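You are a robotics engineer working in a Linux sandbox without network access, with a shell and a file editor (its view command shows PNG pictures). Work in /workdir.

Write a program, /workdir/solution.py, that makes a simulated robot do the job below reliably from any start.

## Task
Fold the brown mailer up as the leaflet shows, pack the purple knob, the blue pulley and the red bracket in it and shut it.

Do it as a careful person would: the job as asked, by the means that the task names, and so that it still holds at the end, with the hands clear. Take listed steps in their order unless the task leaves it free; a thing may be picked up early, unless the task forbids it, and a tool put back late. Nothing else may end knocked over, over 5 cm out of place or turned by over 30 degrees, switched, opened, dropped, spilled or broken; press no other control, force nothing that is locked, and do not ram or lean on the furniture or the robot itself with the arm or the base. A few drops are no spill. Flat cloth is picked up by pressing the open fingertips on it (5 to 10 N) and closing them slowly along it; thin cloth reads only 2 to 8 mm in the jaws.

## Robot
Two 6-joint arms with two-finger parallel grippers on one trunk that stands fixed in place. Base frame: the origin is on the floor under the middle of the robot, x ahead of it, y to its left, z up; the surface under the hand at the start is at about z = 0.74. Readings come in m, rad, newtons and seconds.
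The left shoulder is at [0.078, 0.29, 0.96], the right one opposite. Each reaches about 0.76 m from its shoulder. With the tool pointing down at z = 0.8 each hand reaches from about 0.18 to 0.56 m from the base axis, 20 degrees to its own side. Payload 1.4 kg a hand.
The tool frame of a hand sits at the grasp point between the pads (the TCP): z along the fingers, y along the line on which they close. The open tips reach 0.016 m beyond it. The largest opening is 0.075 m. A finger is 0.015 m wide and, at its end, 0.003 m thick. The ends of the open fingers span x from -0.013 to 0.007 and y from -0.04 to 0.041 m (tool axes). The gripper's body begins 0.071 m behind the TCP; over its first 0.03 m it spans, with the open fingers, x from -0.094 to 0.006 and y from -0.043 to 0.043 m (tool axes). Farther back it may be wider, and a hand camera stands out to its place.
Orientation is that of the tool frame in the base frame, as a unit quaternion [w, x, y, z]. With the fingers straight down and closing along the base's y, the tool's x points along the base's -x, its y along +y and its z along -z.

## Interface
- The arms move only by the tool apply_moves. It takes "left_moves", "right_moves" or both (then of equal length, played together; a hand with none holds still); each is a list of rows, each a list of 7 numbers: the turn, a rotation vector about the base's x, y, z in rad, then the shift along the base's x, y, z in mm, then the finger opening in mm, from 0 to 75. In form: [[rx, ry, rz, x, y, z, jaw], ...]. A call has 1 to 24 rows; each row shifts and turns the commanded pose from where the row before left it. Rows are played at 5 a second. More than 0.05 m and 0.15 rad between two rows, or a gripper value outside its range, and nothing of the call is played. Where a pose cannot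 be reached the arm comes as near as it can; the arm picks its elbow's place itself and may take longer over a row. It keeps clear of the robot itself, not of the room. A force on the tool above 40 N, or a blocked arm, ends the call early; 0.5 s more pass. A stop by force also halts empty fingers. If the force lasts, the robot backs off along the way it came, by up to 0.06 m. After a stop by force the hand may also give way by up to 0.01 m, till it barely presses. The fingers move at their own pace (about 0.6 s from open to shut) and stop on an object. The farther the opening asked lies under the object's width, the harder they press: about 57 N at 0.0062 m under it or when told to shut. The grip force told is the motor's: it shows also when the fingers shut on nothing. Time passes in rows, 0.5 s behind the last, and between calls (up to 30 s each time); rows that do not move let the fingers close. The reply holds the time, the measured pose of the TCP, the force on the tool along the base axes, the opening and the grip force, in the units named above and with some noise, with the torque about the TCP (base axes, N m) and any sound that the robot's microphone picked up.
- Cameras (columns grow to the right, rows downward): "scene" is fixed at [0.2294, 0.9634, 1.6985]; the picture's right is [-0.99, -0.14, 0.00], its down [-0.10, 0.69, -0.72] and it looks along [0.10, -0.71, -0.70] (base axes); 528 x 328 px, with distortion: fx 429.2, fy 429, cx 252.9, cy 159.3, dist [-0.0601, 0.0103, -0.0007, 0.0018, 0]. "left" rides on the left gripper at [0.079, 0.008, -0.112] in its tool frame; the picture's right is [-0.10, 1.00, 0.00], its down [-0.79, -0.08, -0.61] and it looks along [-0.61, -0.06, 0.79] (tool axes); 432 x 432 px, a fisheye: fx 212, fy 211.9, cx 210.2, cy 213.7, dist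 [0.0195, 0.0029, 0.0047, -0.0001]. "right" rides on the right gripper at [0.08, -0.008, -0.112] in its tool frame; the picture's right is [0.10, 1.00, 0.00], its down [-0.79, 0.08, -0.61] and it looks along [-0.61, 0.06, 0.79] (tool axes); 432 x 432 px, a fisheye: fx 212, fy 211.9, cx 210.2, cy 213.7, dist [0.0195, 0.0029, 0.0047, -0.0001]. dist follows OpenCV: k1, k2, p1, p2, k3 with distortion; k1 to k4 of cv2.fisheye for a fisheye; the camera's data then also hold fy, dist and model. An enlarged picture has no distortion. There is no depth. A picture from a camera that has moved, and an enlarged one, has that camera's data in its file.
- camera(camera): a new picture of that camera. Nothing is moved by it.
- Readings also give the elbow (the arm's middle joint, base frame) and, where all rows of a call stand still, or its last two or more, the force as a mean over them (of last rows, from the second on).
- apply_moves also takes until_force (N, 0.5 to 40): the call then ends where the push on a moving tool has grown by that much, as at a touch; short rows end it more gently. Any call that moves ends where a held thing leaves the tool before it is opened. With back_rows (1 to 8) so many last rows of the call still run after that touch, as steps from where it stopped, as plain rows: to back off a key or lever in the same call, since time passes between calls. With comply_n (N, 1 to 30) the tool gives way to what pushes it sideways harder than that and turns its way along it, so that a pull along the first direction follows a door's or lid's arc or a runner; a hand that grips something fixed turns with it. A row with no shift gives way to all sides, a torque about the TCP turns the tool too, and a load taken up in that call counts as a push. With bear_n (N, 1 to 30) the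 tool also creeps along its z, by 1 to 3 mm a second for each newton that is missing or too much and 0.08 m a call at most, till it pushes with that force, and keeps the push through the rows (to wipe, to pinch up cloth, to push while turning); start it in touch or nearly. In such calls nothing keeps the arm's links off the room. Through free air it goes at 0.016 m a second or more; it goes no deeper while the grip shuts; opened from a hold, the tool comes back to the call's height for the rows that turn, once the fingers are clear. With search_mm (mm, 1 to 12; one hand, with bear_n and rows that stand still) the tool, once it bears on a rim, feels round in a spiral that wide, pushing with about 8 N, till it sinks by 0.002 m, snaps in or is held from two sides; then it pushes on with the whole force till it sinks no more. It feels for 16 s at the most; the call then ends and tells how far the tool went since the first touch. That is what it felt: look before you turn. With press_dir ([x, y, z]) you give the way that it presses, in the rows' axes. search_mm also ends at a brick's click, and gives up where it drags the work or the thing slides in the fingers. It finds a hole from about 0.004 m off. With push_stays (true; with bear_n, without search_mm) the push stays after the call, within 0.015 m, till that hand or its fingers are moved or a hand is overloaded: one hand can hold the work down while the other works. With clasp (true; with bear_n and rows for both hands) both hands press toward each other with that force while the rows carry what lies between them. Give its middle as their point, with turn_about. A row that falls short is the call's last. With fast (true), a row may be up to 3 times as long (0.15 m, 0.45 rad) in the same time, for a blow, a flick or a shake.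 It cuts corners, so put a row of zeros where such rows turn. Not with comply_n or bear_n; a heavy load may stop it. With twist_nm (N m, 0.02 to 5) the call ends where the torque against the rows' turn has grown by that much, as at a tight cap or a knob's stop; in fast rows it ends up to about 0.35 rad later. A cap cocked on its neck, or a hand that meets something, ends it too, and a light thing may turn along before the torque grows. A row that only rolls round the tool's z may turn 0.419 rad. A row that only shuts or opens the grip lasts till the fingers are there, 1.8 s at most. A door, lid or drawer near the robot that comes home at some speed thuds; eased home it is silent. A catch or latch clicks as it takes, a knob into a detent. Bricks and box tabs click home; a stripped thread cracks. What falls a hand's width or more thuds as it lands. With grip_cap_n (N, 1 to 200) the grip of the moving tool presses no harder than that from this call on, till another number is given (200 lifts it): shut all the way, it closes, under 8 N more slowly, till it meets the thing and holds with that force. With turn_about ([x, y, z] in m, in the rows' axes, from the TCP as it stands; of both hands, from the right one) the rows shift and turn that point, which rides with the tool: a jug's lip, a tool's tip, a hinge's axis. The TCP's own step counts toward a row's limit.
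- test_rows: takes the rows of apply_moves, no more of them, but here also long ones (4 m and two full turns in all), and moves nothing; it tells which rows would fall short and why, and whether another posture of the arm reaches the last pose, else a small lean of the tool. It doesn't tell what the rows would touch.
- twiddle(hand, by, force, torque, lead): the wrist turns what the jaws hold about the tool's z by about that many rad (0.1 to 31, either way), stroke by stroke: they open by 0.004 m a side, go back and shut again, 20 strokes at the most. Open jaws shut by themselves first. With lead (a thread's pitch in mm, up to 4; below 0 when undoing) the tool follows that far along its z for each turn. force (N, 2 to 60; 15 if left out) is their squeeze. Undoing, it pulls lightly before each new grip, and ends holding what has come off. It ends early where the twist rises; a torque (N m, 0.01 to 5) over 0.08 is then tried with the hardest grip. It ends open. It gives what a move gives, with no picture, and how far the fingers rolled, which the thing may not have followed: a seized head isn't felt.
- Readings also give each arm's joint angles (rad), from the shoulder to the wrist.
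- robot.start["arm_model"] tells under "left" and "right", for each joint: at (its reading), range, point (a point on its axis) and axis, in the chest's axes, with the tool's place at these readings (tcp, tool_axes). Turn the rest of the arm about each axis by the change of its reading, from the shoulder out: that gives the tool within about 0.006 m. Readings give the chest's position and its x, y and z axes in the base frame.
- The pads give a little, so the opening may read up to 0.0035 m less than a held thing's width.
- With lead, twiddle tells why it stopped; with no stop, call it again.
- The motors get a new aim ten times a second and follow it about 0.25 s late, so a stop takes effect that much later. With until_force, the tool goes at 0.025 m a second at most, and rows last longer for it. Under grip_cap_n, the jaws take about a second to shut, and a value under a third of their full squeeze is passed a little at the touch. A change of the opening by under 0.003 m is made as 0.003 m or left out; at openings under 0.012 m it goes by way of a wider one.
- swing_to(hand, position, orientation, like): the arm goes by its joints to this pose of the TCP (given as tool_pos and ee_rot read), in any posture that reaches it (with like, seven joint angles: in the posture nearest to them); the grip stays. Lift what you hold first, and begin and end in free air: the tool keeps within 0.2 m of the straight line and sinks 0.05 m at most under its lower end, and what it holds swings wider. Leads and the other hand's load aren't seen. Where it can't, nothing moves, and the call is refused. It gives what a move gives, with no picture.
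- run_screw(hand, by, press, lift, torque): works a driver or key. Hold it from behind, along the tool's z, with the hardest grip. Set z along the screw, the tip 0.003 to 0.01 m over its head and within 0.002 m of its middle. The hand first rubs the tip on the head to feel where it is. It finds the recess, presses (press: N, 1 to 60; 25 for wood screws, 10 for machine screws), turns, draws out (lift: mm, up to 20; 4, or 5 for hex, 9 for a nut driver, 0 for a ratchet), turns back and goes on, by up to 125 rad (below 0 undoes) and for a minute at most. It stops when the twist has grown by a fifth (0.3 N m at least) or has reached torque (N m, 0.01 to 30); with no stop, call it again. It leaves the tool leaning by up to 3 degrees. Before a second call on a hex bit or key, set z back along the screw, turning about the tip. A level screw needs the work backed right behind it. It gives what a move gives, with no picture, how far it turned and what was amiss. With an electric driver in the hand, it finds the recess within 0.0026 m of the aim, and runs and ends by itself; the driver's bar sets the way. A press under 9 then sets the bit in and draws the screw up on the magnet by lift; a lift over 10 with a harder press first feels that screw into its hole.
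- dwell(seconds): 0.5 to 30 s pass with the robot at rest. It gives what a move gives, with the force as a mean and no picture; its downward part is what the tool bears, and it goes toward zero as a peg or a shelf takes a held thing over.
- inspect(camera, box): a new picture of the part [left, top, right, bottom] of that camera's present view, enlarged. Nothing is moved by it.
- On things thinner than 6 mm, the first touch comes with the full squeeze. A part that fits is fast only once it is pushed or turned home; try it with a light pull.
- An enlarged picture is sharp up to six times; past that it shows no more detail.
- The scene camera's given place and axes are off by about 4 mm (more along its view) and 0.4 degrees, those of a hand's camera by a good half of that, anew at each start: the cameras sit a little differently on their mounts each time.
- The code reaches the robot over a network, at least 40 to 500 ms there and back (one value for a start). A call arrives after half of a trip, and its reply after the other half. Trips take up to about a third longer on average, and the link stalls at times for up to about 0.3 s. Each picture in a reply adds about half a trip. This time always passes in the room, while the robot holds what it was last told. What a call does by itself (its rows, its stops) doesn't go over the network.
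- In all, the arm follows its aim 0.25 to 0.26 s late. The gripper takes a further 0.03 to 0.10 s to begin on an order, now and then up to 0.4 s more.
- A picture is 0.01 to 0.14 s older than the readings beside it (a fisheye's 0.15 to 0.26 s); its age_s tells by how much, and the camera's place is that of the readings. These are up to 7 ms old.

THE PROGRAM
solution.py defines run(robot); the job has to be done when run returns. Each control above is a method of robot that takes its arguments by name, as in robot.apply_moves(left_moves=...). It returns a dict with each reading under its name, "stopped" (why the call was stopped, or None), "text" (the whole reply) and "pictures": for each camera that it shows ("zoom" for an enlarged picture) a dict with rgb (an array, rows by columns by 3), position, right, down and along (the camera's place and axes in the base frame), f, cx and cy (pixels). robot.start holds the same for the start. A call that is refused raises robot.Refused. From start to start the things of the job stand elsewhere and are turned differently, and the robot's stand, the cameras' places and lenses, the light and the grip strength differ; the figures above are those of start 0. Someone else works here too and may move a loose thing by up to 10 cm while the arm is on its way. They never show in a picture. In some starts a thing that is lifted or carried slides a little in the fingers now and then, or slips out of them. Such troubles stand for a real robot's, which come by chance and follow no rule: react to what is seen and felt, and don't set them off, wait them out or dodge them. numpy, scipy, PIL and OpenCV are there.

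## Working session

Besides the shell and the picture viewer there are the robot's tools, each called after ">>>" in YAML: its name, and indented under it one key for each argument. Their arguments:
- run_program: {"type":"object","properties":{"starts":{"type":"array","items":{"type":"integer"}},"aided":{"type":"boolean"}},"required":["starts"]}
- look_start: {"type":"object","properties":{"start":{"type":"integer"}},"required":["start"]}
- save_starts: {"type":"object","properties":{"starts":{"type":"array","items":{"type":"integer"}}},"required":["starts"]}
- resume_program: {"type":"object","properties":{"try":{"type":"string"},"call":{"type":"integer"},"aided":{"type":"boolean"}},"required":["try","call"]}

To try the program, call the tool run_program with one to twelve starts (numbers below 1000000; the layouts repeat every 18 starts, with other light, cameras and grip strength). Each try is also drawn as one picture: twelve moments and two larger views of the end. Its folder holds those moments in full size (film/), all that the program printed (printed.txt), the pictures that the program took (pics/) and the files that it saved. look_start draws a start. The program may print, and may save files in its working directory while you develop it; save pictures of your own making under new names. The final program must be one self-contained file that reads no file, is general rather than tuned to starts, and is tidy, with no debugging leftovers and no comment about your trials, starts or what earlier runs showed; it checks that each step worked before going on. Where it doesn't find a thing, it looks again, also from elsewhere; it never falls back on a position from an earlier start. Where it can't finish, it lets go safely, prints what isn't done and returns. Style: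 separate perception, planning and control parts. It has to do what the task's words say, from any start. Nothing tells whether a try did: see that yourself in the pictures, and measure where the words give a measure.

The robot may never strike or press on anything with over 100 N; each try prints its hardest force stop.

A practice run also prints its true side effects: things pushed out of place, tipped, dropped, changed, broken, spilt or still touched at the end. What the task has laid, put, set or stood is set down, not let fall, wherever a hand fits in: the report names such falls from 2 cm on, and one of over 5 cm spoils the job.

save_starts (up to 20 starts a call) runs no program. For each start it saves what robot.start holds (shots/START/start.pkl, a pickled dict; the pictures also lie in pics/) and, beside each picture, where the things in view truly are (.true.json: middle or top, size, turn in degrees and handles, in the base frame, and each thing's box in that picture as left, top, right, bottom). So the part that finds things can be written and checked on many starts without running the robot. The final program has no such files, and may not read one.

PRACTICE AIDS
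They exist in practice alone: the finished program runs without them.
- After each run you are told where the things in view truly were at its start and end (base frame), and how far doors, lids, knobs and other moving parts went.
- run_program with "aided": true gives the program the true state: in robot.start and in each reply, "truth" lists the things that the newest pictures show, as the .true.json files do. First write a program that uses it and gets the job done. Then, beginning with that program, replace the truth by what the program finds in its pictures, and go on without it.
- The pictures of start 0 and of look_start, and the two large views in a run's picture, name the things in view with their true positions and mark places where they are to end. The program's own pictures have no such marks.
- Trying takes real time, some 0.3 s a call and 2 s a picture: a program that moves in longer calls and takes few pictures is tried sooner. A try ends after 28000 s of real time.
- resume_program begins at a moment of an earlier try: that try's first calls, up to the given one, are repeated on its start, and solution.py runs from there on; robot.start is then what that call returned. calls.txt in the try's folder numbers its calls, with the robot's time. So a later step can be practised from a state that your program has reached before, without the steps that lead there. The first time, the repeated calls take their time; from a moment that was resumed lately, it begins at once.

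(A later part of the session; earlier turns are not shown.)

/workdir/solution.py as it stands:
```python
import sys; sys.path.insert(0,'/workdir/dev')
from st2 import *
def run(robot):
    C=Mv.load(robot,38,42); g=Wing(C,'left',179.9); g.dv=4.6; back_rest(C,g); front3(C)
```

```bash
cd /workdir; cat dev/ctl.py; cat dev/fast.py; cat dev/body.py; cat dev/dry.py
```

```text
from geo import *
from pnp import *
from scipy.optimize import least_squares
import pickle,time,os
DOWN=np.array([[-1.,0,0],[0,1,0],[0,0,-1]])
HANDS=('left','right'); SIDE={'left':1,'right':-1}
TIP=16.
def lerp(A,B,t):
    return pose(rotv(t*vec(B[:3,:3]@A[:3,:3].T))@A[:3,:3],A[:3,3]+t*(B[:3,3]-A[:3,3]))
def nsteps(A,B,mm=40,rad=0.13):
    return max(1,int(np.ceil(max(np.linalg.norm(B[:3,3]-A[:3,3])/mm,np.linalg.norm(vec(B[:3,:3]@A[:3,:3].T))/rad))))
P6=lambda x:pose(rotv(np.radians(x[3:])),x[:3])
class Arm:
    SAG=np.array([0,0.05,0.05,0.6,1.4,0])
    SIG=np.array([.3,.3,.4,4,4,4, 20,20,20,.6,.6,1.5, 2,2,4,.3,.3,.4])
    def __init__(s,start,h):
        s.h=h; s.kin=Kin(start['arm_model'][h]); s.x=np.zeros(18); s.obs=[]
        rd=tool_read(start,h); s.M=inv(rd)@Cam(start['pictures'][h]).T
        s.cmd=rd.copy(); s.q=s.kin.ik(rd)[0]; s.jaw=75.; s.goal=rd.copy(); s.qg=s.q.copy()
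        s.lag=np.radians([.35,.8,.8,.6,.45,.45]); s.dir=np.zeros(6); s.bias=np.zeros(6); s.apply(s.x)
    def apply(s,x):
        s.x=x; b=pose(None,s.kin.pt[0]); s.base=b@P6(x[6:12])@inv(b); s.mount=s.M@P6(x[12:])
    def gt(s,q):
        T,p,a=s.kin.chain(q)
        c=np.array([(p[1]+p[2])/2,(p[2]+p[3])/2,(p[3]+p[4])/2,p[4],app(T,[-40,0,-110])]); m=np.array([1.4,1,.45,.4,.75])*9.81e-3
        d=c[None]-p[:,None]; t=(-d[...,1]*a[:,None,0]+d[...,0]*a[:,None,1])*m
        return np.sum(t*(np.arange(1,6)[None]>=np.arange(6)[:,None]),1)
    def off(s,q): return np.radians(s.x[:6]+s.SAG*s.gt(q))
    def true(s,q=None):
        q=s.q if q is None else q
        return s.base@s.kin.fk(q+s.off(q))
    def solve(s,T,q):
        for _ in range(2):
            o=s.off(q); qt,e=s.kin.ik(inv(s.base)@T,q+o,rng=s.kin.rng+o[:,None]+[0.05,-0.05]); q=qt-o
        return q,e
    def fit(s):
        G=[np.radians(s.SAG*s.gt(q)) for q,_ in s.obs]
        def res(x):
            s.apply(x); r=[]
            for (q,C),g in zip(s.obs,G):
                F=s.base@s.kin.fk(q+np.radians(x[:6])+g); T=C@inv(s.mount)
                r.append(np.r_[(T[:3,3]-F[:3,3])/1.0,np.degrees(vec(T[:3,:3]@F[:3,:3].T))/0.2])
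            return np.r_[np.ravel(r),x/s.SIG]
        o=least_squares(res,s.x,x_scale=s.SIG); s.apply(o.x)
        s.goal=s.true(s.qg)
        return o.fun[:-18].reshape(-1,6)
class Ctl:
    def __init__(s,robot):
        s.robot=robot; s.start=s.r=robot.start; s.arm={h:Arm(robot.start,h) for h in HANDS}; s.calls=0; s.truth={}; s.seen(robot.start); s.trace=[]; s.npic=0; s.pic=robot.start['pictures']['left']
    def __getstate__(s):
        d={k:v for k,v in s.__dict__.items() if k not in('robot','start','trace')}; d['r']={k:v for k,v in s.r.items() if k!='pictures'}; return d
    def auto(s):
        if s.robot: os.makedirs('ck',exist_ok=True); pickle.dump(s,open(f'ck/{s.calls}.pkl','wb'))
    def save(s,name):
        if s.robot: pickle.dump(s,open(f'ck_{name}.pkl','wb'))
        s.log('CHECKPOINT',name,'call',s.calls)
    @staticmethod
    def load(robot,path):
        s=pickle.load(open(path,'rb')); s.robot=robot; s.trace=[]; return s
    def log(s,*a):
        with open('log.txt' if s.robot else '/dev/stdout','a') as f: print(f"[{s.calls} t={s.r.get('t',0):.0f} w={time.strftime('%M:%S')}]",*a,file=f)
    def seen(s,r):
        s.fresh=[]
        for t in r.get('truth',[]): s.truth[t['name']]=t; s.fresh.append(t['name'])
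    def angles(s,*names):
        return {k:round(s.truth['brown mailer '+v]['now'],1) for k,v in TRUE.items() if 'brown mailer '+v in s.fresh and (k in names or (not names and abs(s.truth['brown mailer '+v]['now'])>0.5))}
    def boxnow(s):
        t=s.truth['brown mailer']; return (t['centre'],t['yaw'],t['tilt'])
    def call(s,name,**kw):
        if s.robot is None:
            s.calls+=1
            for a in s.arm.values(): a.q=a.qg.copy()
            return dict(s.r,pictures={c:s.pic for c in ('left','right','scene','zoom')},stopped=None)
        r=getattr(s.robot,name)(**kw); s.calls+=1; s.seen(r)
        if 't' in r:
            s.r=r
            for h,a in s.arm.items(): a.q=a.kin.ik(tool_read(r,h),np.array(r[h+'_joint angles'])[a.kin.idx])[0]
            extra={k:v for k,v in r.items() if k not in('stopped','text','t','truth','pictures','chest position','chest axes') and not k.startswith(('left_','right_')) and 'joints allow' not in k and 'so far' not in k}
            if r['stopped'] or extra: s.log('!!',r['stopped'] or extra)
            if r['stopped'] and 'now the measured' in r['stopped']:
                for h,a in s.arm.items():
                    if h+'_moves' in kw: a.cmd=tool_read(r,h); a.qg=a.q.copy(); a.goal=a.true()
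        return r
    def play(s,paths,ff=True,**opt):
        """paths: hand -> list of (true pose, jaw)"""
        n=max(len(p) for p in paths.values()); rows={}
        for h,p in paths.items():
            a=s.arm[h]; p=list(p)+[p[-1]]*(n-len(p)); rows[h]=[]; ref=a.q.copy(); q=a.qg; worst=(1,None)
            for T,jaw in p:
                q,e=a.solve(T,q)
                if e[0]>3: raise RuntimeError(f'IK short {h} {e} {np.degrees(q)} {T[:3,3]}')
                if e[1]>worst[0]: worst=(round(e[1]),np.round(np.degrees(q)))
                d=q-ref; mv=np.abs(d)>np.radians(0.12); a.dir=np.where(mv,np.sign(d),a.dir*0.8); ref=np.where(mv,q,ref)
                qc=np.clip(q+(a.lag*a.dir if ff else 0)+a.bias,*a.kin.rng.T); C=a.kin.fk(qc); a.qc=qc
                turn=vec(C[:3,:3]@a.cmd[:3,:3].T); sh=C[:3,3]-a.cmd[:3,3]
                k=min(1,0.148/max(np.linalg.norm(turn),1e-9),49.5/max(np.linalg.norm(sh),1e-9)); turn*=k; sh*=k
                a.cmd=pose(rotv(turn)@a.cmd[:3,:3],a.cmd[:3,3]+sh)
                rows[h].append([*map(float,turn),*map(float,sh),float(jaw)])
            a.goal,a.jaw,a.qg=p[-1][0],p[-1][1],q
            if worst[0]>1: s.log('IK lean',h,worst)
        for k in range(0,n,24):
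            r=s.call('apply_moves',**{h+'_moves':v[k:k+24] for h,v in rows.items()},**opt)
            if r['stopped']: break
        s.auto()
        return r
    def line(s,h,T,jaw=None,mm=35,rad=0.11,frm=None):
        a=s.arm[h]; A=a.goal if frm is None else frm; n=nsteps(A,T,mm,rad)
        return [(lerp(A,T,(k+1)/n),a.jaw if jaw is None else jaw) for k in range(n)]
    def via(s,h,Ts,jaw=None,mm=35,rad=0.11):
        out=[]; A=s.arm[h].goal
        for T in Ts: out+=s.line(h,T,jaw,mm,rad,A); A=T
        return out
    def go(s,h,*Ts,jaw=None,mm=35,rad=0.11,**opt): return s.play({h:s.via(h,Ts,jaw,mm,rad)},**opt)
    def err(s,h):
        a=s.arm[h]; return app(a.true(),[0,0,TIP])-app(a.goal,[0,0,TIP])
    def look(s,h):
        return Cam(s.call('camera',camera=h)['pictures'][h])
    def snap(s,name,cam='scene',at=None,half=45):
        if at is None: p=s.call('camera',camera=cam)['pictures'][cam]
        else:
            c=s.scene if cam=='scene' else None
            x,y=c.proj(at); x=np.clip(x,half*1.6,528-half*1.6); y=np.clip(y,half,328-half)
            p=s.call('inspect',camera=cam,box=[int(x-half*1.6),int(y-half),int(x+half*1.6),int(y+half)])['pictures']['zoom']
        if s.robot is None: return p
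        s.npic+=1; im=p['rgb'][:,:,::-1].copy(); cv2.putText(im,name,(4,16),0,0.55,(0,255,255),1,cv2.LINE_AA); cv2.imwrite(f's_{s.npic:03d}_{name}.png',im); return p
    def calib_shot(s,h,cam=None):
        a=s.arm[h]; cam=cam or s.look(h)
        if s.robot is None: return
        q=a.kin.ik(cam.T@inv(a.M),a.q)[0]
        Tcb,n,e=fit_flat(cam,inv(a.true(q)@a.mount)@s.B)
        C=s.B@inv(Tcb); d=(C@inv(a.mount))[:3,3]-a.true(q)[:3,3]
        if n>60 and e<0.3: a.obs.append((q,C)); r=a.fit()
        s.log('calib',h,n,round(e,2),'pred err',np.round(d,1),np.round(a.x,1))
def tip_pose(R,p,at=(0,0,TIP)):
    return pose(R,np.asarray(p,float)-R@np.asarray(at,float))
def hand_R(yaw,lean=0,to=0):
    """yaw: where the blade's back points (0 = ahead); the tip is leaned by lean degrees toward azimuth to"""
    return rz(to)@ry(-lean)@rz(-to)@rz(yaw)@DOWN
PARK={'left':pose(rz(-20)@DOWN,[300,330,1020]),'right':pose(rz(20)@DOWN,[300,-330,1020])}
def calibrate(C):
    for h in HANDS: C.calib_shot(h,Cam(C.start['pictures'][h]))
    views=[((20,110,120),-10,25,-90),((10,120,110),-90,10,0),((30,130,130),-60,45,-80),((20,100,130),-30,8,180),((60,110,120),30,25,0)]
    for p,yaw,lean,to in views:
        C.play({h:C.line(h,pose(hand_R(s*yaw,lean,s*to),app(C.B,np.array(p)*[1,s,1]))) for h,s in SIDE.items()})
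        for h in HANDS: C.calib_shot(h)
def status(C,tag,*hs):
    s=' '.join(f"{h[0]}:tip{np.round(app(inv(C.B)@C.arm[h].true(),[0,0,TIP]),1)} err{np.round(C.B[:3,:3].T@C.err(h),1)} F{np.round(C.B[:3,:3].T@C.r[h+'_wrist_force'])}" for h in hs)
    t=C.truth['brown mailer']; b=inv(C.B)@truth_box([t])
    C.log(tag,s,C.angles(),'box',np.round(b[:2,3]),round(np.degrees(vec(b[:3,:3])[2])),t['tilt'])
def bp(C,p,yaw,lean=0,to=0,at=(0,0,TIP)):
    return C.B@tip_pose(hand_R(yaw,lean,to),p,at)
from body import *
from scipy.spatial import cKDTree
def poly_dist(P,poly):
    a=poly; d=np.roll(poly,-1,0)-a; w=P[:,None,:2]-a; t=np.clip((w*d).sum(-1)/(d*d).sum(-1),0,1)
    e=np.linalg.norm(w-t[...,None]*d,axis=-1).min(1)
    cross=((w[...,1]<0)!=(w[...,1]<d[:,1]))&(w[...,0]<d[:,0]*w[...,1]/np.where(d[:,1]==0,1e-9,d[:,1]))
    e[cross.sum(1)%2==1]=0
    return np.hypot(e,np.maximum(np.abs(P[:,2]-THICK/2)-THICK/2,0))
def cloud(C,h,T,jaw):
    a=C.arm[h]; q,e=a.solve(T,a.kin.ik(T,np.radians([30,30,90,50,90,0]))[0]); T=a.true(q); H=hand_points(jaw)
    A=app(a.base,arm_points(a.kin,q+a.off(q)))
    return np.concatenate([app(T,H),A]),np.r_[H[:,2],np.full(len(A),-300)],q,e
def check(C,tag,ang,**hs):
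    out=[tag]; cl={}
    PT=panel_poses(ang)
    for h,(T,jaw) in hs.items():
        P,z,q,e=cloud(C,h,T,jaw); cl[h]=P; far=z<-15
        d={k:poly_dist(app(inv(C.B@PT[k]),P[far]),v[3]).min() for k,v in PANELS.items()}
        pl=np.hypot(np.maximum(P[:,0]-160,0),np.maximum(P[:,2]-850,0)).min()
        out.append(f"{h[0]} q{np.round(np.degrees(q)).astype(int).tolist()} e{e[1]:.0f} tbl{P[far,2].min()-TABLE:.0f} plat{pl:.0f} "+' '.join(f'{k}:{v:.0f}' for k,v in d.items() if v<15))
    if len(cl)==2: out.append(f"hh{cKDTree(cl['left']).query(cl['right'])[0].min():.0f}")
    print(' | '.join(out))
def render(C,ang,views=((200,30),(270,20),(180,89)),size=420,**hs):
    PT=panel_poses(ang); ims=[]
    for az,el in views:
        V=np.array([[0,1,0],[0,0,-1],[-1,0,0]])@ry(el)@rz(-az); im=np.full((size,size,3),255,np.uint8); sc=size/620; items=[]
        pr=lambda P:(P-[40,0,90])@V.T*sc+[size/2,size/2,0]
        for k,v in PANELS.items():
            Q=pr(app(PT[k],np.c_[v[3],np.full(len(v[3]),THICK/2)])); cv2.fillPoly(im,[np.int32(Q[:,:2])],(170,205,230)); items.append(Q)
        for Q in items: cv2.polylines(im,[np.int32(Q[:,:2])],True,(30,60,110),1)
        for h,(T,jaw) in hs.items():
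            for p in pr(app(inv(C.B),cloud(C,h,T,jaw)[0])): cv2.circle(im,(int(p[0]),int(p[1])),0,(0,0,200) if h=='left' else (200,0,0),1)
        ims.append(im)
    return np.hstack(ims)
def HR(yaw,side=0,fore=0):
    """yaw: azimuth of the blade's back; fore: tip leans toward the blade's back; side: tip leans to its left (tool +y)"""
    return rz(yaw)@rx(side)@ry(-fore)@DOWN
def hp(C,p,yaw,side=0,fore=0,y=0,x=None):
    if x is None: x=4 if fore>3 else -7 if fore<-3 else -1.5
    return C.B@tip_pose(HR(yaw,side,fore),p,(x,y,TIP))
def route(C,h,pts,mm=12,rad=0.08):
    """pts: (T,jaw[,mm])"""
    a=C.arm[h]; A,j0=a.goal,a.jaw; out=[]
    for p in pts:
        T,j=p[0],p[1]; n=nsteps(A,T,p[2] if len(p)>2 else mm,rad)
        out+=[(lerp(A,T,(k+1)/n),j0+(j-j0)*(k+1)/n) for k in range(n)]; A,j0=T,j
    return out
def fork(C,H,az,a,r,lean,J,flip=1,dz=0,fore=0):
    """outer pad's tip edge at angle a, radius r from hinge point H; az: outward azimuth"""
    o=rz(az)[:,0]; p=np.asarray(H,float)+r*(np.cos(np.radians(a))*o+[0,0,np.sin(np.radians(a))])+[0,0,dz]
    return hp(C,p,az-90*flip,-lean*flip,fore,flip*J/2),J
"""analytic IK + signed clearances (box frame, left-hand view)"""
from mv import *
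from scipy.spatial import ConvexHull
RNG=np.array([[-148,173],[-88,118],[2,175],[-88,88],[2,178],[-118,118.]])
L2=264.; L3=np.hypot(245,60); A3=np.arctan2(60,245)
def ik_left(T):
    """T in the base frame for the left arm. returns q (deg), shoulder, elbow, j4, W, axis5, axis4, reach margin"""
    W=app(T,[-44,0,-166.3]); az=np.arctan2(W[1]-300,W[0]-60); er=np.array([np.cos(az),np.sin(az),0]); et=np.array([-er[1],er[0],0]); ez=np.array([0,0,1.])
    z=T[:3,2]; phi=np.arctan2(z[2],z@er); yaw=np.arcsin(np.clip(z@et,-1,1))
    if phi>1.6: phi-=2*np.pi
    d=np.cos(phi)*er+np.sin(phi)*ez; up=-np.sin(phi)*er+np.cos(phi)*ez
    J4=W-74*d; S=np.array([60,300,960.])+20*er; w=J4-S; r,hh=w@er,w[2]; D=np.hypot(r,hh)
    c=np.clip((D*D+L2*L2-L3*L3)/(2*D*L2),-1,1); e2=np.arctan2(hh,r)+np.arccos(c); E=S+L2*(np.cos(e2)*er+np.sin(e2)*ez)
    e3=np.arctan2((J4-E)[2],(J4-E)@er)-A3
    x=T[:3,0]; q6=np.arctan2(-x@np.cross(up,z),-x@up)
    q=np.degrees([-az,np.pi/2-e2,e2-e3,e3-phi,np.pi/2+yaw,q6])
    return q,S,E,J4,W,up,et,L2+L3-D
def hull(P):
    e=ConvexHull(P).equations; return np.unique(np.round(e,4),axis=0)
_F=hull(FINGER)
def sd_box(P,x,y,z):
    lo=np.array([x[0],y[0],z[0]]); hi=np.array([x[1],y[1],z[1]]); d=np.maximum(lo-P,P-hi)
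    return np.linalg.norm(np.maximum(d,0),axis=1)+np.minimum(d.max(1),0)
def sd_cyl(P,a,b,r):
    a=np.asarray(a,float); d=np.asarray(b,float)-a; L=np.linalg.norm(d); d=d/L; t=(P-a)@d; rad=np.linalg.norm(P-a-t[:,None]*d,axis=1)-r; ax=np.abs(t-L/2)-L/2
    return np.hypot(np.maximum(rad,0),np.maximum(ax,0))+np.minimum(np.maximum(rad,ax),0)
class Hand:
    def __init__(s,h,T,jaw):
        s.h,s.T,s.jaw=h,T,jaw; M=np.eye(4) if h=='left' else np.diag([1,-1,1,1.])
        s.q,*g,s.reach=ik_left(M@T@M); S,E,J4,W,up,et=[v*np.diag(M)[:3] for v in g]; s.W=W
        s.cyl={'j5':(W+20*up,W+85*up,31),'j4':(J4-35*et,J4+35*et,33),'l4':(J4,W+45*up,25),'fore':(E,J4,33),'elb':(E-45*et,E+45*et,40)}
    def margin(s): return min(np.min(s.q-RNG[:,0]),np.min(RNG[:,1]-s.q),s.reach/2)
    def parts(s,P):
        Q=app(inv(s.T),P); o={}
        for n,sg in (('f+',1),('f-',-1)):
            A=Q*[1,sg,1]-[0,s.jaw/2,0]; o[n]=(A@_F[:,:3].T+_F[:,3]).max(1)
            o['rail'+n[1]]=sd_box(A,(-92,6),(-46,36),(-71,-61))
        o['palm']=sd_box(Q,(-96,8),(-45,45),(-96,-71)); o['tube']=sd_cyl(Q,(-44,0,-96),(-44,0,-196),30)
        o['cam']=np.minimum(sd_box(Q,(-14,75),(-14,14),(-128,-116)),sd_box(Q,(66,98),(-24,24),(-138,-100)))
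        for k,c in s.cyl.items(): o[k]=sd_cyl(P,*c)
        return o
    def points(s):
        from body import _tube
        return np.concatenate([app(s.T,hand_points(s.jaw)[::2])]+[_tube(*c,24) for c in s.cyl.values()])
def _samples(poly,step=12):
    E=[a+(b-a)*t for a,b in zip(poly,np.roll(poly,-1,0)) for t in np.arange(0,1,step/max(np.linalg.norm(b-a),step))]
    lo,hi=poly.min(0),poly.max(0); G=[(u,v) for u in np.arange(lo[0]+8,hi[0]-4,16) for v in np.arange(lo[1]+8,hi[1]-4,16) if cv2.pointPolygonTest(poly.astype('f4'),(float(u),float(v)),False)>0]
    P=np.array(E+G); return np.c_[P,np.full(len(P),THICK/2)]
SAMP={k:_samples(v[3]) for k,v in PANELS.items()}
def box_cloud(B,ang):
    PT=panel_poses(ang); return np.concatenate([app(B@PT[k],v) for k,v in SAMP.items()]),np.concatenate([[k]*len(v) for k,v in SAMP.items()])
def report(B,ang,hands,touch=(),cloud=None):
    """name -> clearance; fingers may touch the panels in `touch` and the floor"""
    P,lab=cloud or box_cloud(B,ang); o={}; pts={}; ok=np.isin(lab,list(touch)+['floor'])|(P[:,2]<TABLE+3)
    for H in hands:
        c=H.h[0]; o[c+'.joint']=H.margin(); pts[H.h]=Q=H.points()
        for k,d in H.parts(P).items():
            if k[0]=='f' and len(k)==2: d=np.where(ok,99,d+4)
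            i=d.argmin(); o[f'{c}.{k}/{lab[i]}']=d[i]-1.4
        Z=app(inv(H.T),Q)[:,2]; o[c+'.tbl']=Q[Z<-25,2].min()-TABLE
        o[c+'.plat']=np.hypot(np.maximum(Q[:,0]-160,0),np.maximum(Q[:,2]-850,0)).min()-10
    if len(hands)==2:
        for k,d in hands[0].parts(pts[hands[1].h]).items(): o['hh.'+k]=d.min()-4
    return o
def brief(o,lim=15): return ' '.join(f'{k}:{v:.0f}' for k,v in sorted(o.items(),key=lambda t:t[1]) if v<lim)
def search(f,x0,sig,lo,hi,n=40,pop=24,seed=0):
    g=np.random.default_rng(seed); m=np.array(x0,float); s=np.array(sig,float); best=(f(m),m)
    for it in range(n):
        X=np.clip(m+s*g.standard_normal((pop,len(m))),lo,hi); v=np.array([f(x) for x in X]); i=np.argsort(-v)[:pop//4]
        if v[i[0]]>best[0]: best=(v[i[0]],X[i[0]])
        s=0.75*s+0.25*np.sqrt(((X[i]-m)**2).mean(0)); m=X[i].mean(0)
    return best
def soft(vals,t=3):
    v=np.array(list(vals)); return v.min()-t*np.log(np.exp(-(v-v.min())/t).sum())
def std(x=395,y=0,yaw=0): return pose(rz(yaw),[x,y,TABLE])
def hand(B,h,p,**kw):
    a=aim(B,SIDE[h],p,**kw); return Hand(h,a.T,a.jaw)
if __name__=='__main__':
    C=Mv.load(None,27,53); g=np.random.default_rng(0)
    for h in HANDS:
        for _ in range(3):
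            q=np.radians([20,20,90,40,90,0]+g.uniform(-40,40,6)); H=Hand(h,C.arm[h].kin.fk(q),0); print(h,np.round(H.q-np.degrees(q),1))
    t=time.time(); B=std(); cl=box_cloud(B,dict(back=80))
    for _ in range(20): o=report(B,None,[hand(B,'left',(-120,0,0),yaw=-90,lean=(0,20)),hand(B,'right',(20,30,3),yaw=-90,lean=(0,36))],cloud=cl)
    print((time.time()-t)/20,brief(o))
from geo import *
def _box(x,y,z,step=14):
    g=[np.linspace(a,b,max(2,int(np.ceil((b-a)/step))+1)) for a,b in (x,y,z)]
    P=np.stack(np.meshgrid(*g,indexing='ij'),-1); m=np.ones(P.shape[:3],bool); m[1:-1,1:-1,1:-1]=False
    return P[m]
def _tube(a,b,r,step=16):
    a,b=np.array(a,float),np.array(b,float); d=unit(b-a); e=unit(np.cross(d,[0.31,0.57,0.76])); f=np.cross(d,e)
    t=np.linspace(0,2*np.pi,max(6,int(2*np.pi*r/step)),endpoint=False); ring=r*(np.cos(t)[:,None]*e+np.sin(t)[:,None]*f)
    n=max(2,int(np.linalg.norm(b-a)/step)+2)
    return np.concatenate([(np.linspace(a,b,n)[:,None]+ring).reshape(-1,3),[a,b]])
def _finger():
    z=np.array([16,8,0,-10,-20,-30,-41,-47,-60.]); back=np.array([-7,-15,-23,-32,-42,-52,-70,-92,-92.]); th=np.array([2.5,4,5.5,9,13,18,22,24,24])
    return np.array([(x,y,zz) for zz,b,t in zip(z,back,th) for x in np.linspace(b,5,int((5-b)/10)+2) for y in (0,t)])
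FINGER=_finger()
PALM=np.concatenate([_box((-96,8),(-45,45),(-96,-71)),_tube((-44,0,-96),(-44,0,-196),30),_box((-14,75),(-14,14),(-128,-116)),_box((66,98),(-24,24),(-138,-100))])
RAIL=_box((-92,6),(-46,36),(-71,-61),20)
def hand_points(jaw):
    f=np.concatenate([FINGER,RAIL])+[0,jaw/2,0]
    return np.concatenate([f,f*[1,-1,1],PALM])
def arm_points(kin,q):
    T,p,a=kin.chain(q); W=app(T,[-44,0,-166]); d=unit(p[4]-W)
    return np.concatenate([_tube(W+20*d,W+85*d,31,22),_tube(p[3]-35*a[3],p[3]+35*a[3],33,22),_tube(p[3],W+45*d,25,22),_tube(p[2],p[3],33,30),_tube(p[2]-45*a[2],p[2]+45*a[2],40,30),_tube(p[1],p[2],35,30)])
"""dry run of solution.py: python3 dev/dry.py"""
import sys,os,runpy
sys.path.insert(0,'/workdir/dev')
os.makedirs('/tmp/dry',exist_ok=True); os.chdir('/tmp/dry')
runpy.run_path('/workdir/solution.py')['run'](None)
```

```bash
cd /workdir; sed -n 1,200p dev/steps.py; cat dev/st2.py; cat dev/pnp.py
```

```text
from mv import *
cosd=lambda a:np.cos(np.radians(a)); sind=lambda a:np.sin(np.radians(a))
def at(C,h,**fixed):
    return lambda p,**kw:aim(C.B,SIDE[h],p,**{**fixed,**kw})
def hold(C,h,u,v,force=15,above=25,**kw):
    f=at(C,h,**kw)
    return [f((u,v,above))],[f((u,v,THICK),step=10),f((u,v,THICK),push=(0,0,-force))]
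def local_err(C,h): return C.B[:3,:3].T@C.err(h)*[1,SIDE[h],1]
def truth_angles(C): return {k:C.truth['brown mailer '+v]['now'] for k,v in TRUE.items() if 'brown mailer '+v in C.truth}
def pry(C,h,hinge,out,R,rise=36,N=8,others=({},{}),yaw=0,finger=1,extra=(0,0),above=80,jaw=46):
    """lift the free edge that lies R beyond the hinge point in direction out"""
    o=np.array(out,float); f=at(C,h,yaw=yaw,lean=8*o+extra,jaw=jaw,finger=finger); H=np.array(hinge,float)
    P=lambda x,z:(*(H+o*x),z); push=lambda a,b:(*(-a*o),-b)
    C.move({h:[f(P(R+6,above)),f(P(R+6,15))],**others[0]})
    C.move({h:[f(P(R+6,0),step=8),f(P(R+6,0),push=push(0,6))],**others[1]},'touch'); C.level(h); C.locate()
    C.move({h:[f(P(R+2,0),push=push(2,6)),f(P(R-1,0),push=push(4,6)),f(P(R-1,0),push=push(6,5)),f(P(R-1,0),push=push(N,3))]},'edge')
    C.move({h:[f(P(R-1,2),push=push(N,0))]+[f(P((R-1)*cosd(a),2+R*sind(a)),push=push(N,0),step=4) for a in np.linspace(0,rise,5)[1:]]},'carry')
    return f,P
def back_wall(C,h='left',fore=-18):
    o=OTHER[h]
    up,down=hold(C,o,165,10,force=18,yaw=0,lean=(-18,22),jaw=0)
    C.touch=('wingL','lid','back','tuck','bearL')
    f,P=pry(C,h,(197,87),(0,1),49,36,8,({o:up},{o:down}),extra=(fore,0),above=60)
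    C.move({h:[f(P(46,32)),f(P(60,30))]},'off')
    back_over(C,h,fore)
def back_over(C,h='left',fore=-18):
    o=OTHER[h]; C.touch=('wingL','lid','back','tuck','bearL')
    off,_=hold(C,o,165,10,force=18,yaw=0,lean=(-18,22),jaw=0); up,down=hold(C,o,-35,15,yaw=-70,lean=(-10,30),jaw=20)
    w=at(C,h,lean=(-5,48)); w0=at(C,h,lean=(fore+4,48))
    C.move({h:[w0((185,152,30)),w0((185,144,3),step=8)],o:off+up+down},'ready')
    C.move({h:[w0((185,110,3),step=6)]},'wedge')
    arc=lambda a,r,v,**kw:w((61.5+r*cosd(a),v,r*sind(a)),step=10,**kw)
    C.move({h:[w0((179,98,21),step=8),arc(25,110,88)]},'a25')
    C.move({h:[arc(40,90,80),arc(55,72,78)]},'a55')
    C.move({h:[arc(70,60,76),arc(85,52,76)]},'a85')
    C.move({h:[arc(100,50,76),arc(115,50,76)]},'a115'); C.shot('a115',o)
    C.move({h:[arc(128,50,76),arc(140,50,76)]},'a140'); C.shot('a140',h)
    C.dwell(4)
    C.move({h:[arc(110,50,76),arc(80,55,76),arc(50,70,80),w((110,170,60))]},'free')
MIR=np.diag([1,-1,1,1.])
def local(C,h,T): return C.B@(T if h=='left' else MIR@T@MIR)
def held(C,h,panel,G,jaw=0):
    return lambda step=10,push=(0,0,0),**ang:Aim(local(C,h,panel_poses(ang)[panel]@G),jaw,C.B[:3,:3]@(np.array(push,float)*[1,SIDE[h],1]),step)
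def back_pinch(C,h='left',fore=-14,phi=35):
    o=OTHER[h]; C.touch=('wingL','lid','back','tuck','bearL')
    off,_=hold(C,o,165,10,force=18,yaw=0,lean=(-18,22),jaw=0); up,down=hold(C,o,0,-25,20,yaw=-20,lean=(-15,25),jaw=0)
    R=rx(-90)@ry(fore)@DOWN; G=pose(R,np.array([197,87+22,THICK/2])-R@[-1.5,0,TIP])
    T=panel_poses(dict(wingL=phi))['wingL']@G
    def fork(v,z,J=30,step=8): return Aim(local(C,h,pose(T[:3,:3],np.array([197,v,z])-T[:3,:3]@[-1.5,J/2,TIP])),J,np.zeros(3),step)
    g=held(C,h,'wingL',G)
    C.move({h:[fork(150,30,step=30),fork(142,6)],o:off+up+down},'ready')
    C.move({h:[fork(120,7),g(wingL=phi,step=5)._replace(jaw=8),g(wingL=phi)]},'pinch',wait=3)
    for th,la in ((20,0),(45,-5),(70,-25),(95,-50),(120,-75),(135,-90),(150,-105)):
        C.move({h:[g(wingL=phi,back=th,lid=la)]},f'th{th}')
    C.shot('over',o); C.dwell(3)
    C.move({h:[g(wingL=phi,back=th,lid=la) for th,la in((130,-85),(110,-68),(88,-50))]},'back')
    T=g(wingL=phi,back=88,lid=-50); C.move({h:[T._replace(jaw=25),T._replace(jaw=25),T._replace(jaw=25,T=T.T@pose(None,[0,0,-45]))]},'free'); C.shot('free',h)
def wing_grip(C,h,th,phi,fore,lid=0,B=None,push=(0,0,0),step=12,jaw=0,lift=0):
    R=rx(-90)@ry(fore)@DOWN; G=pose(R,np.array([197,120,THICK/2])-R@[-3,0,TIP-11])
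    T=pose(None,[0,0,lift])@panel_poses(dict(back=th,lid=lid,wingL=phi))['wingL']@G; B=C.B if B is None else B
    return Aim(B@(T if h=='left' else MIR@T@MIR),jaw,B[:3,:3]@(np.array(push,float)*[1,SIDE[h],1]),step)
def back2(C,h='left',goal=pose(None,[410,0,TABLE])):
    o=OTHER[h]; C.touch=('wingL','lid','back','tuck','bearL')
    off,_=hold(C,o,165,10,force=18,yaw=0,lean=(-18,22),jaw=0); fl=lambda:hold(C,o,-25,-10,20,yaw=-20,lean=(-15,25),jaw=0); up,down=fl()
    g=lambda *a,**k:wing_grip(C,h,*a,**k); T=g(0,35,-14).T
    def fork(v,z,J=30,step=8):
        R=(inv(C.B)@T)[:3,:3]; R=R if h=='left' else MIR[:3,:3]@R@MIR[:3,:3]
        return Aim(local(C,h,pose(R,np.array([200,v,z])-R@[-1.5,J/2,TIP])),J,np.zeros(3),step)
    C.move({h:[fork(150,30,step=30),fork(142,6)],o:off+up+down},'ready')
    C.move({h:[fork(120,7),g(0,35,-14,step=5,jaw=8),g(0,35,-14)]},'pinch',wait=3)
    C.move({h:[g(20,35,-14),g(45,30,-5)]},'45')
    C.move({h:[g(60,25,10)]},'60',wait=2)
    C.move({h:[g(75,18,18)]},'75',wait=2)
    C.move({h:[g(90,10,22)]},'90',wait=2)
    C.move({h:[g(96,10,22)]},'96',wait=2)
    C.move({h:[g(90,10,22)]},'90',wait=2)
    C.move({h:[g(70,15,18)]},'70',wait=2)
    C.move({h:[g(55,18,15)]},'55',wait=2)
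    C.move({o:up},'off')
    C.move({h:[g(55,18,15,B=goal,lift=3),g(55,18,15,B=goal)]},'moved'); C.B=goal; C.shot('moved',o)
    if C.robot: C.status('goal',h)
    C.locate(); up,down=fl()
    C.move({o:up+down},'hold')
    C.move({h:[g(75,12,25),g(95,4,40,push=(0,0,-4)),g(115,0,48,push=(0,0,-10))]},'115')
    C.move({o:up+[at(C,o,yaw=-20,lean=(-10,30))((-60,150,110))]},'off')
    C.move({h:[g(130,-3,48,lid=-3,push=(0,0,-10))]},'130')
    C.move({h:[g(146,-5,48,lid=-5,push=(0,0,-10))]},'146'); C.shot('over',o); C.dwell(4,'held')
    C.move({h:[g(125,0,48,push=(0,0,-6)),g(105,0,48,push=(0,0,-2)),g(87,0,48)]},'87')
    T=g(87,0,48,jaw=25); C.move({h:[T,T,T._replace(T=T.T@pose(None,[0,0,-45]))]},'free'); C.shot('free',h)
def front_wall(C,h='left'):
    o=OTHER[h]; C.touch=('front','floor','fearL','fearR')
    far=at(C,o,yaw=-60,lean=(-10,30))((-30,130,110)); f0=at(C,h,yaw=-60,lean=(-8,0),jaw=36)
    C.move({h:[f0((-20,190,140)),f0((-125,110,100))],o:[far]},"ready")
    pry2(C,h,(-61.5,-21),(-1,0),58.5,38,10,holder(C,o,32,30,yaw=-90,lean=(-5,36)),yaw=-90,finger=-1,jaw=24,extra=(0,24),above=70,force=24,tilt=15)
    H=holder(C,o,22,65,yaw=-90,lean=(-10,36)); shift=[holder(C,o,32,30,yaw=-90,lean=(-5,36))(15),H(15),H(THICK,step=10),H(THICK,push=(0,0,-24))]
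    def g(a,push=3,lean=12):
        d=np.array([-cosd(a),sind(a)]); n=np.array([sind(a),cosd(a)]); pad=np.array([-sind(lean),cosd(lean)])
        tip=58.5*d-1.4*n-15*pad if a<90-lean else 43.5*d-1.4*n
        return at(C,h,yaw=-90,lean=(-lean,22),jaw=36,finger=-1,step=8)((-61.5+tip[0],68,1.4+tip[1]),push=(push*n[0],0,push*n[1]))
    s=at(C,h,yaw=-90,lean=(-12,22),jaw=36,finger=-1)
    C.move({h:[s((-130,68,34)),s((-128,68,4),step=10)],o:shift},'seat')
    C.move({h:[s((-116,68,4),step=5),g(30),g(42)]},'42')
    C.move({h:[g(a) for a in(54,66,78,90)]},'90')
    C.move({h:[g(a,4) for a in(105,120,135,150)]},'150'); C.shot('over',o); C.dwell(4,'held')
    C.move({h:[g(a,0) for a in(130,110,90,80)]+[s((-68,68,75))]},'free'); C.shot('free',h)

def pry2(C,h,hinge,out,R,rise,N,holder,yaw=0,finger=1,extra=(0,0),above=80,jaw=46,force=22,up=30,tilt=8):
    """holder: function(z,push,step) in the other hand's frame"""
    g=OTHER[h]; o=np.array(out,float); f=at(C,h,yaw=yaw,lean=tilt*o+extra,jaw=jaw,finger=finger); H=np.array(hinge,float)
    P=lambda x,z:(*(H+o*x),z); push=lambda a,b:(*(-a*o),-b); back=lambda a:holder(THICK,push=(a*o[0],-a*o[1],-force))
    C.move({h:[f(P(R+7,above)),f(P(R+7,15))],g:[holder(max(above,up)),holder(up)]})
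    C.move({h:[f(P(R+7,0),step=8),f(P(R+7,0),push=push(0,6))],g:[holder(THICK,step=10),back(0)]},'touch'); C.level(h)
    C.move({h:[f(P(R+2,0),push=push(2,6)),f(P(R-1,0),push=push(4,6)),f(P(R-1,0),push=push(6,5)),f(P(R-1,0),push=push(N,3))],g:[back(0),back(1),back(2.5),back(N/2)]},'edge')
    C.move({h:[f(P(R-1,2),push=push(N,0))]+[f(P((R-1)*cosd(a),2+R*sind(a)),push=push(N,0),step=4) for a in np.linspace(0,rise,5)[1:]]},'carry')
    e=R*cosd(rise),R*sind(rise)
    C.move({h:[f(P(e[0]+6,e[1])),f(P(R+10,e[1]))],g:[back(0)]},'off')
    return f,P
def holder(C,h,u,v,**kw):
    f=at(C,h,**kw); return lambda z,**k:f((u,v,z),**k)
def front2(C,h='left',N=10,V=19,top=152):
    o=OTHER[h]; C.touch=('front','floor','fearL','fearR'); v=30
    H=lambda z,back=None,**k:at(C,o,yaw=-92,lean=(-11,41))((25,24,z),push=(0,0,0) if back is None else (-back,0,-V),**k)
    f=lambda u,z,push=(0,0,0),t=15,s=18,step=30:at(C,h,yaw=-90,finger=-1,jaw=24,lean=(-t,s))((u,v,z),push=push,step=step)
    far=at(C,o,yaw=-70,lean=(-10,35))((-10,100,110)); f0=at(C,h,yaw=-60,lean=(-8,10),jaw=24)
    C.move({h:[f0((-20,190,140)),f0((-125,110,100)),f(-127,70),f(-127,15)],o:[far,far,far,H(75),H(25)]},'ready')
    C.move({h:[f(-127,0,step=8),f(-127,0,(0,0,-6))],o:[H(THICK,step=10),H(THICK,0)]},'touch'); C.level(h)
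    C.move({h:[f(-122,0,(2,0,-6)),f(-119,0,(4,0,-6)),f(-119,0,(6,0,-5)),f(-119,0,(N,0,-3))],o:[H(THICK,b) for b in(0,1,3,N*0.6)]},'edge')
    def g(a):
        r=np.interp(a,[25,50,80],[57.5,51,44]); lag=np.interp(a,[25,50,80],[0,7,0]); n=np.array([sind(a),0,cosd(a)]); M=0.0042*(0.45*a+6)/0.044
        w=np.interp(a,[25,55],[1,0]); push=w*np.array([N,0,0])+(1-w)*M*n; b=a-lag
        return f(-61.5-r*cosd(b)-(1-w)*1.4*n[0],2+r*sind(b),push,t=np.interp(a,[90,145],[15,32]),s=np.interp(a,[25,110],[18,42]),step=5 if a<50 else 9),H(THICK,0.6*push[0])
    def go(angles,tag):
        P=[g(a) for a in angles]; C.ang['front']=angles[-1]; C.move({h:[p[0] for p in P],o:[p[1] for p in P]},tag)
    go([0,4,8,12,16,20,25],'25'); go([29,33,37,41,45,50,58],'58'); go([66,74,82,90],'90'); go([100,110,120],'120'); go([128,136,144,top],'over')
    C.shot('over',o); C.dwell(5,'held'); go([140,125,110],'110')
    C.ang['front']=80; C.move({h:[f(-66,46,s=35),f(-71,50,s=30),f(-71,80,s=30)],o:[H(THICK,0),H(THICK,0),H(THICK,0),H(30)]},'free'); C.shot('free',h)
class Wing:
    """poses of a hand that pinches the lid's wing"""
    def __init__(s,C,h,u=182): s.C,s.h,s.u,s.dv=C,h,u,0
    def T(s,th,phi,fore,pitch=0,lift=0,lid=0):
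        R=rx(-90)@ry(fore)@DOWN; G=pose(R,np.array([s.u,120,THICK/2])-R@[-3,0,TIP-11])
        return pose(None,[0,s.dv,lift])@about([-61.5,0,THICK/2],[0,-1,0],np.radians(pitch))@panel_poses(dict(back=th,wingL=phi,lid=lid))['wingL']@G
    def __call__(s,th,phi,fore,pitch=0,lift=0,lid=0,B=None,push=(0,0,0),step=14,jaw=0):
        B=s.C.B if B is None else B; T=s.T(th,phi,fore,pitch,lift,lid)
        return Aim(B@(T if s.h=='left' else MIR@T@MIR),jaw,B[:3,:3]@(np.array(push,float)*[1,SIDE[s.h],1]),step)
    def refit(s,th,phi,fore):
        g=lambda T:app(T,[-3,0,TIP-11]); p=g(inv(s.C.B)@s.C.arm[s.h].true())*[1,SIDE[s.h],1]; n=g(s.T(th,phi,fore)); rad=lambda p:np.hypot(p[0]-61.5,p[2]-1.4)
        s.u+=np.clip(rad(p)-rad(n),-6,6); s.dv+=p[1]-n[1]; s.C.log('refit',round(s.u,1),round(s.dv,1),np.round(p-n))
def back3(C,h='left',goal=pose(None,[400,0,TABLE])):
    o=OTHER[h]; C.touch=('wingL','lid','back','tuck','bearL'); g=Wing(C,h)
    off,_=hold(C,o,165,10,force=18,yaw=0,lean=(-18,22),jaw=0); fl=lambda:hold(C,o,-25,0,20,yaw=-20,lean=(-15,25),jaw=0); up,down=fl()
    def fork(v,z,J=30,step=8):
        R=g.T(0,35,-14)[:3,:3]; return Aim(local(C,h,pose(R,np.array([g.u+3,v,z])-R@[-1.5,J/2,TIP])),J,np.zeros(3),step)
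    C.move({h:[fork(150,30,step=30),fork(142,6)],o:off+up+down},'ready')
    C.move({h:[fork(120,7),g(0,35,-14,step=5,jaw=8),g(0,35,-14)]},'pinch',wait=3)
    C.move({h:[g(20,35,-14),g(45,30,-5),g(60,25,10),g(75,18,18),g(98,10,22)]},'98',wait=3)
    C.move({h:[g(75,15,18),g(55,18,15)]},'55'); C.ang['back']=55
    C.move({o:up},'off')
    C.move({h:[g(55,18,15,B=goal,lift=3),g(55,18,15,B=goal)]},'moved'); C.B=goal
    C.locate(); g.refit(55,18,15)
    up,down=hold(C,o,-88,0,18,above=30,yaw=-30,lean=(-15,25),jaw=0)
    C.move({o:up+down},'hold')
    C.move({h:[g(50,18,15,10),g(45,15,18,25),g(42,12,22,40),g(42,10,24,52)]},'pitch',wait=6); C.snap('pitch',at=(0,0,100),half=80)
    C.move({o:[up[0],hold(C,o,-110,60,above=70,yaw=-30,lean=(-15,25))[0][0]]},'off')
    C.move({h:[g(45,12,22,40),g(48,15,18,25),g(50,18,15,10),g(52,18,15)]},'down')
    C.locate(); g.refit(52,18,15); up,down=fl(); C.ang['front']=22
    C.move({o:[hold(C,o,-25,0,above=60,yaw=-20,lean=(-15,25))[0][0]]+up+down},'hold')
    C.move({h:[g(75,12,25),g(94,4,38,push=(0,0,-3))]},'94'); C.ang['back']=94
    C.move({h:[g(96,4,39,push=(0,0,-6))],o:up+[at(C,o,yaw=-20,lean=(-15,25))((-85,0,75)),at(C,o,yaw=-20,lean=(-10,30))((-90,190,110))]},'off')
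    for th,l in ((108,-2),(122,-5),(137,-8),(150,-10)): C.move({h:[g(th,0,44,lid=l,push=(0,0,-6))]},str(th)); C.ang['back']=th
    C.shot('over',o); C.dwell(6,'held')
    C.move({h:[g(125,0,44,lid=-5,push=(0,0,-4)),g(105,0,44,lid=-4,push=(0,0,-2)),g(90,0,44,lid=-3)]},'87'); C.ang['back']=87
    T=g(90,0,44,lid=-3,jaw=30); C.move({h:[T,T,T._replace(T=T.T@pose(None,[0,0,-70]))]},'free'); C.shot('free',h)
from steps import *
def back_rest(C,g,h='left'):
    o=OTHER[h]; C.touch=('wingL','lid'); fl=at(C,o,yaw=-30,lean=(-22,25)); fw=at(C,o,yaw=-30,lean=(-15,25))
    C.ang=dict(back=50,wingL=18); C.touch=('wingL','lid','front')
    C.move({h:[g(50,18,15,10),g(45,15,18,25),g(42,12,22,40),g(42,10,24,52)]},'pitch',wait=6,ang=dict(back=42,pitch=52,front=52))
    C.move({h:[g(44,12,22,40),g(47,15,18,26)]},'26',ang=dict(back=47,pitch=26,front=26))
    C.move({o:[fw((-88,0,THICK)),fw((-88,0,45))]},'off')
    C.move({h:[g(50,18,15,10),g(52,18,15)]},'down',ang=dict(back=52,pitch=0,front=24))
    C.locate(); g.refit(52,18,15); C.touch=('wingL','lid')
    C.move({o:[fl((-35,0,45)),fl((-35,0,15)),fl((-35,0,THICK),step=10),fl((-35,0,THICK),push=(0,0,-20))]},'hold')
    C.move({h:[g(75,12,25),g(94,4,38,push=(0,0,-3))]},'94',ang=dict(back=94,wingL=4))
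    C.move({h:[g(96,4,39,push=(0,0,-6))],o:[fl((-35,0,THICK)),fl((-42,0,20)),fl((-85,0,45)),at(C,o,yaw=-20,lean=(-15,30))((-100,190,110))]},'off')
    for th,l in ((122,-5),(150,-10)): C.move({h:[g(th-14,0,44,lid=l+2,push=(0,0,-6)),g(th,0,44,lid=l,push=(0,0,-6))]},str(th),ang=dict(back=th,lid=l,wingL=0))
    C.dwell(6,'held')
    C.move({h:[g(125,0,44,lid=-5,push=(0,0,-4)),g(105,0,44,lid=-4,push=(0,0,-2)),g(88,0,44,lid=-3)]},'87',ang=dict(back=88,lid=-3))
    T=g(88,0,44,lid=-3,jaw=30); C.move({h:[T,T,T._replace(T=T.T@pose(None,[0,0,-70]))]},'free',ang=dict(back=82,lid=0))
def front3(C,h='left',V=22,top=152):
    o=OTHER[h]; C.touch=('front',); v=30; C.locate()
    H=lambda z,back=None,**k:at(C,o,yaw=-100,lean=(-14,36))((36,38,z),push=(0,0,0) if back is None else (-back,0,-V),**k)
    f=lambda u,z,push=(0,0,0),t=22,s=30,step=30:at(C,h,yaw=-90,finger=-1,jaw=24,lean=(-t,s))((u,v,z),push=push,step=step)
    far=at(C,o,yaw=-80,lean=(-13,38))((-20,90,100)); f0=at(C,h,yaw=-60,lean=(-8,15),jaw=26)
    C.move({h:[f0((-30,200,140)),f0((-125,110,100)),f(-130,70),f(-130,40),f(-127,9,step=10)],o:[far,far,far,H(75),H(20),H(THICK,step=10),H(THICK,0)]},'seat')
    def g(a,load=1):
        d=np.array([-cosd(a),sind(a)]); n=np.array([sind(a),cosd(a)]); t=np.interp(a,[90,145],[22,32]); pad=np.array([-sind(t),cosd(t)])
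        tip=58.5*d-1.4*n-13*pad if a<90-t else 45.5*d-1.4*n; F=load*4*(np.array([cosd(t),sind(t)]) if a<90-t else n)
        return f(-61.5+tip[0],1.4+tip[1]-1.5,(F[0],0,F[1]),t=t,s=np.interp(a,[30,100],[30,41]),step=9),H(THICK,F[0])
    def go(angles,tag,load=1):
        P=[g(a,load) for a in angles]; C.move({h:[p[0] for p in P],o:[p[1] for p in P]},tag,ang=dict(front=angles[-1]))
    go([24,32,40],'40'); go([48,56,64],'64'); go([72,80,90],'90'); go([100,110,120],'120'); go([128,136,144,top],'over')
    C.shot('over',o); C.dwell(6,'held'); go([140,125,110],'110',0.5)
    C.move({h:[f(-66,46,s=35),f(-73,50,s=30),f(-73,80,s=30)],o:[H(THICK,0),H(THICK,0),H(THICK,0),H(30)]},'free',ang=dict(front=85)); C.shot('free',h)
from geo import *
OP,ON=outline_samples()
def sample(img,xy):
    return cv2.remap(img,xy[...,0].astype('f4'),xy[...,1].astype('f4'),cv2.INTER_LINEAR,borderMode=cv2.BORDER_CONSTANT)
def edge_hits(cam,img,P,N,Tcb,reach):
    X=app(Tcb,P); p=cam.proj_cam(X); d=np.cross(N,[0,0,1]); t=cam.proj_cam(app(Tcb,P+d))-p; t=unit(t); n=np.stack([t[:,1],-t[:,0]],1)
    n*=np.sign(np.sum(n*(cam.proj_cam(app(Tcb,P+N))-p),1))[:,None]
    o=np.arange(-reach-4,reach+4.01,0.5)
    S=sample(img,p[:,None]+n[:,None]*o[None,:,None])
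    R=S[...,0]; hue=(S[...,0]-S[...,1])/(S[...,0]+S[...,1]+10); yel=(S[...,1]-S[...,2])/(S[...,1]+S[...,2]+10)
    g=(R[:,6:-10]-R[:,10:-6]); card=(hue[:,:-16]>0.02)&(hue[:,:-16]<0.25)&(yel[:,:-16]>0.05); green=hue[:,16:]<-0.06
    g=g*card*green; k=g.argmax(1); i=np.arange(len(k)); ok=(g[i,k]>12)&(k>0)&(k<g.shape[1]-1)
    G=(R[:,6:-10]-R[:,10:-6]); k=np.clip(k,1,g.shape[1]-2); a,b,c=G[i,k-1],G[i,k],G[i,k+1]
    off=o[8:-8][k]+0.5*np.clip(0.5*(a-c)/np.minimum(a-2*b+c,-1e-6),-1,1)
    return ok,p+n*off[:,None],n
def fit_flat(cam,Tcb,reaches=(25,20,12,8,5,3,3)):
    img=cv2.GaussianBlur(cam.rgb.astype('f4'),(0,0),0.7)
    for reach in reaches:
        ok,q,n=edge_hits(cam,img,OP,ON,Tcb,reach)
        P,q,n=OP[ok],q[ok],n[ok]
        if len(P)<15: return Tcb,0,9
        for _ in range(4):
            f=lambda x:np.sum((cam.proj_cam(app(Tcb@pose(rotv(x[3:]/200),x[:3]),P))-q)*n,1)
            r=f(np.zeros(6)); J=np.stack([(f(e*.01)-r)/.01 for e in np.eye(6)],1)
            w=1/(1+(r/(0.25*reach))**2)
            x=-np.linalg.solve(J.T@(J*w[:,None])+1e-3*reach*np.eye(6),J.T@(w*r))
            Tcb=Tcb@pose(rotv(x[3:]/200),x[:3])
    return Tcb,len(P),np.median(np.abs(r))
def draw(cam,Tcb,ang={},scale=2,im=None,col=(0,255,255)):
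    if im is None: im=cv2.resize(cam.rgb[:,:,::-1],None,fx=scale,fy=scale,interpolation=cv2.INTER_CUBIC)
    T=panel_poses(ang)
    for k,(_,_,_,poly) in PANELS.items():
        pts=np.concatenate([np.linspace(a,b,6)[:-1] for a,b in zip(poly,np.roll(poly,-1,0))])
        px=(cam.proj_cam(app(Tcb@T[k],np.c_[pts,np.full(len(pts),THICK)]))+.5)*scale-.5
        cv2.polylines(im,[np.clip(px*8,-1e5,1e5).astype(np.int32)],True,col,1,cv2.LINE_AA,3)
    return im
if __name__=='__main__':
    import pickle,json
    for s in range(18):
        d=pickle.load(open(f'shots/{s}/start.pkl','rb'))
        th=sum([json.load(open(f'shots/{s}/pics/000_{c}.true.json'))['things'] for c in ['scene','left','right']],[])
        B=truth_box(th)
        for h in ['left','right']:
            cam=Cam(d['pictures'][h]); Tcb,n,e=fit_flat(cam,inv(cam.T)@B)
            C=B@inv(Tcb); D=C@inv(cam.T); tool=tool_read(d,h)
            print(s,h,n,round(e,2),'cam err',C[:3,3]-cam.T[:3,3],'rot',np.degrees(vec(D[:3,:3])),'tcp err',(D@tool)[:3,3]-tool[:3,3])
```

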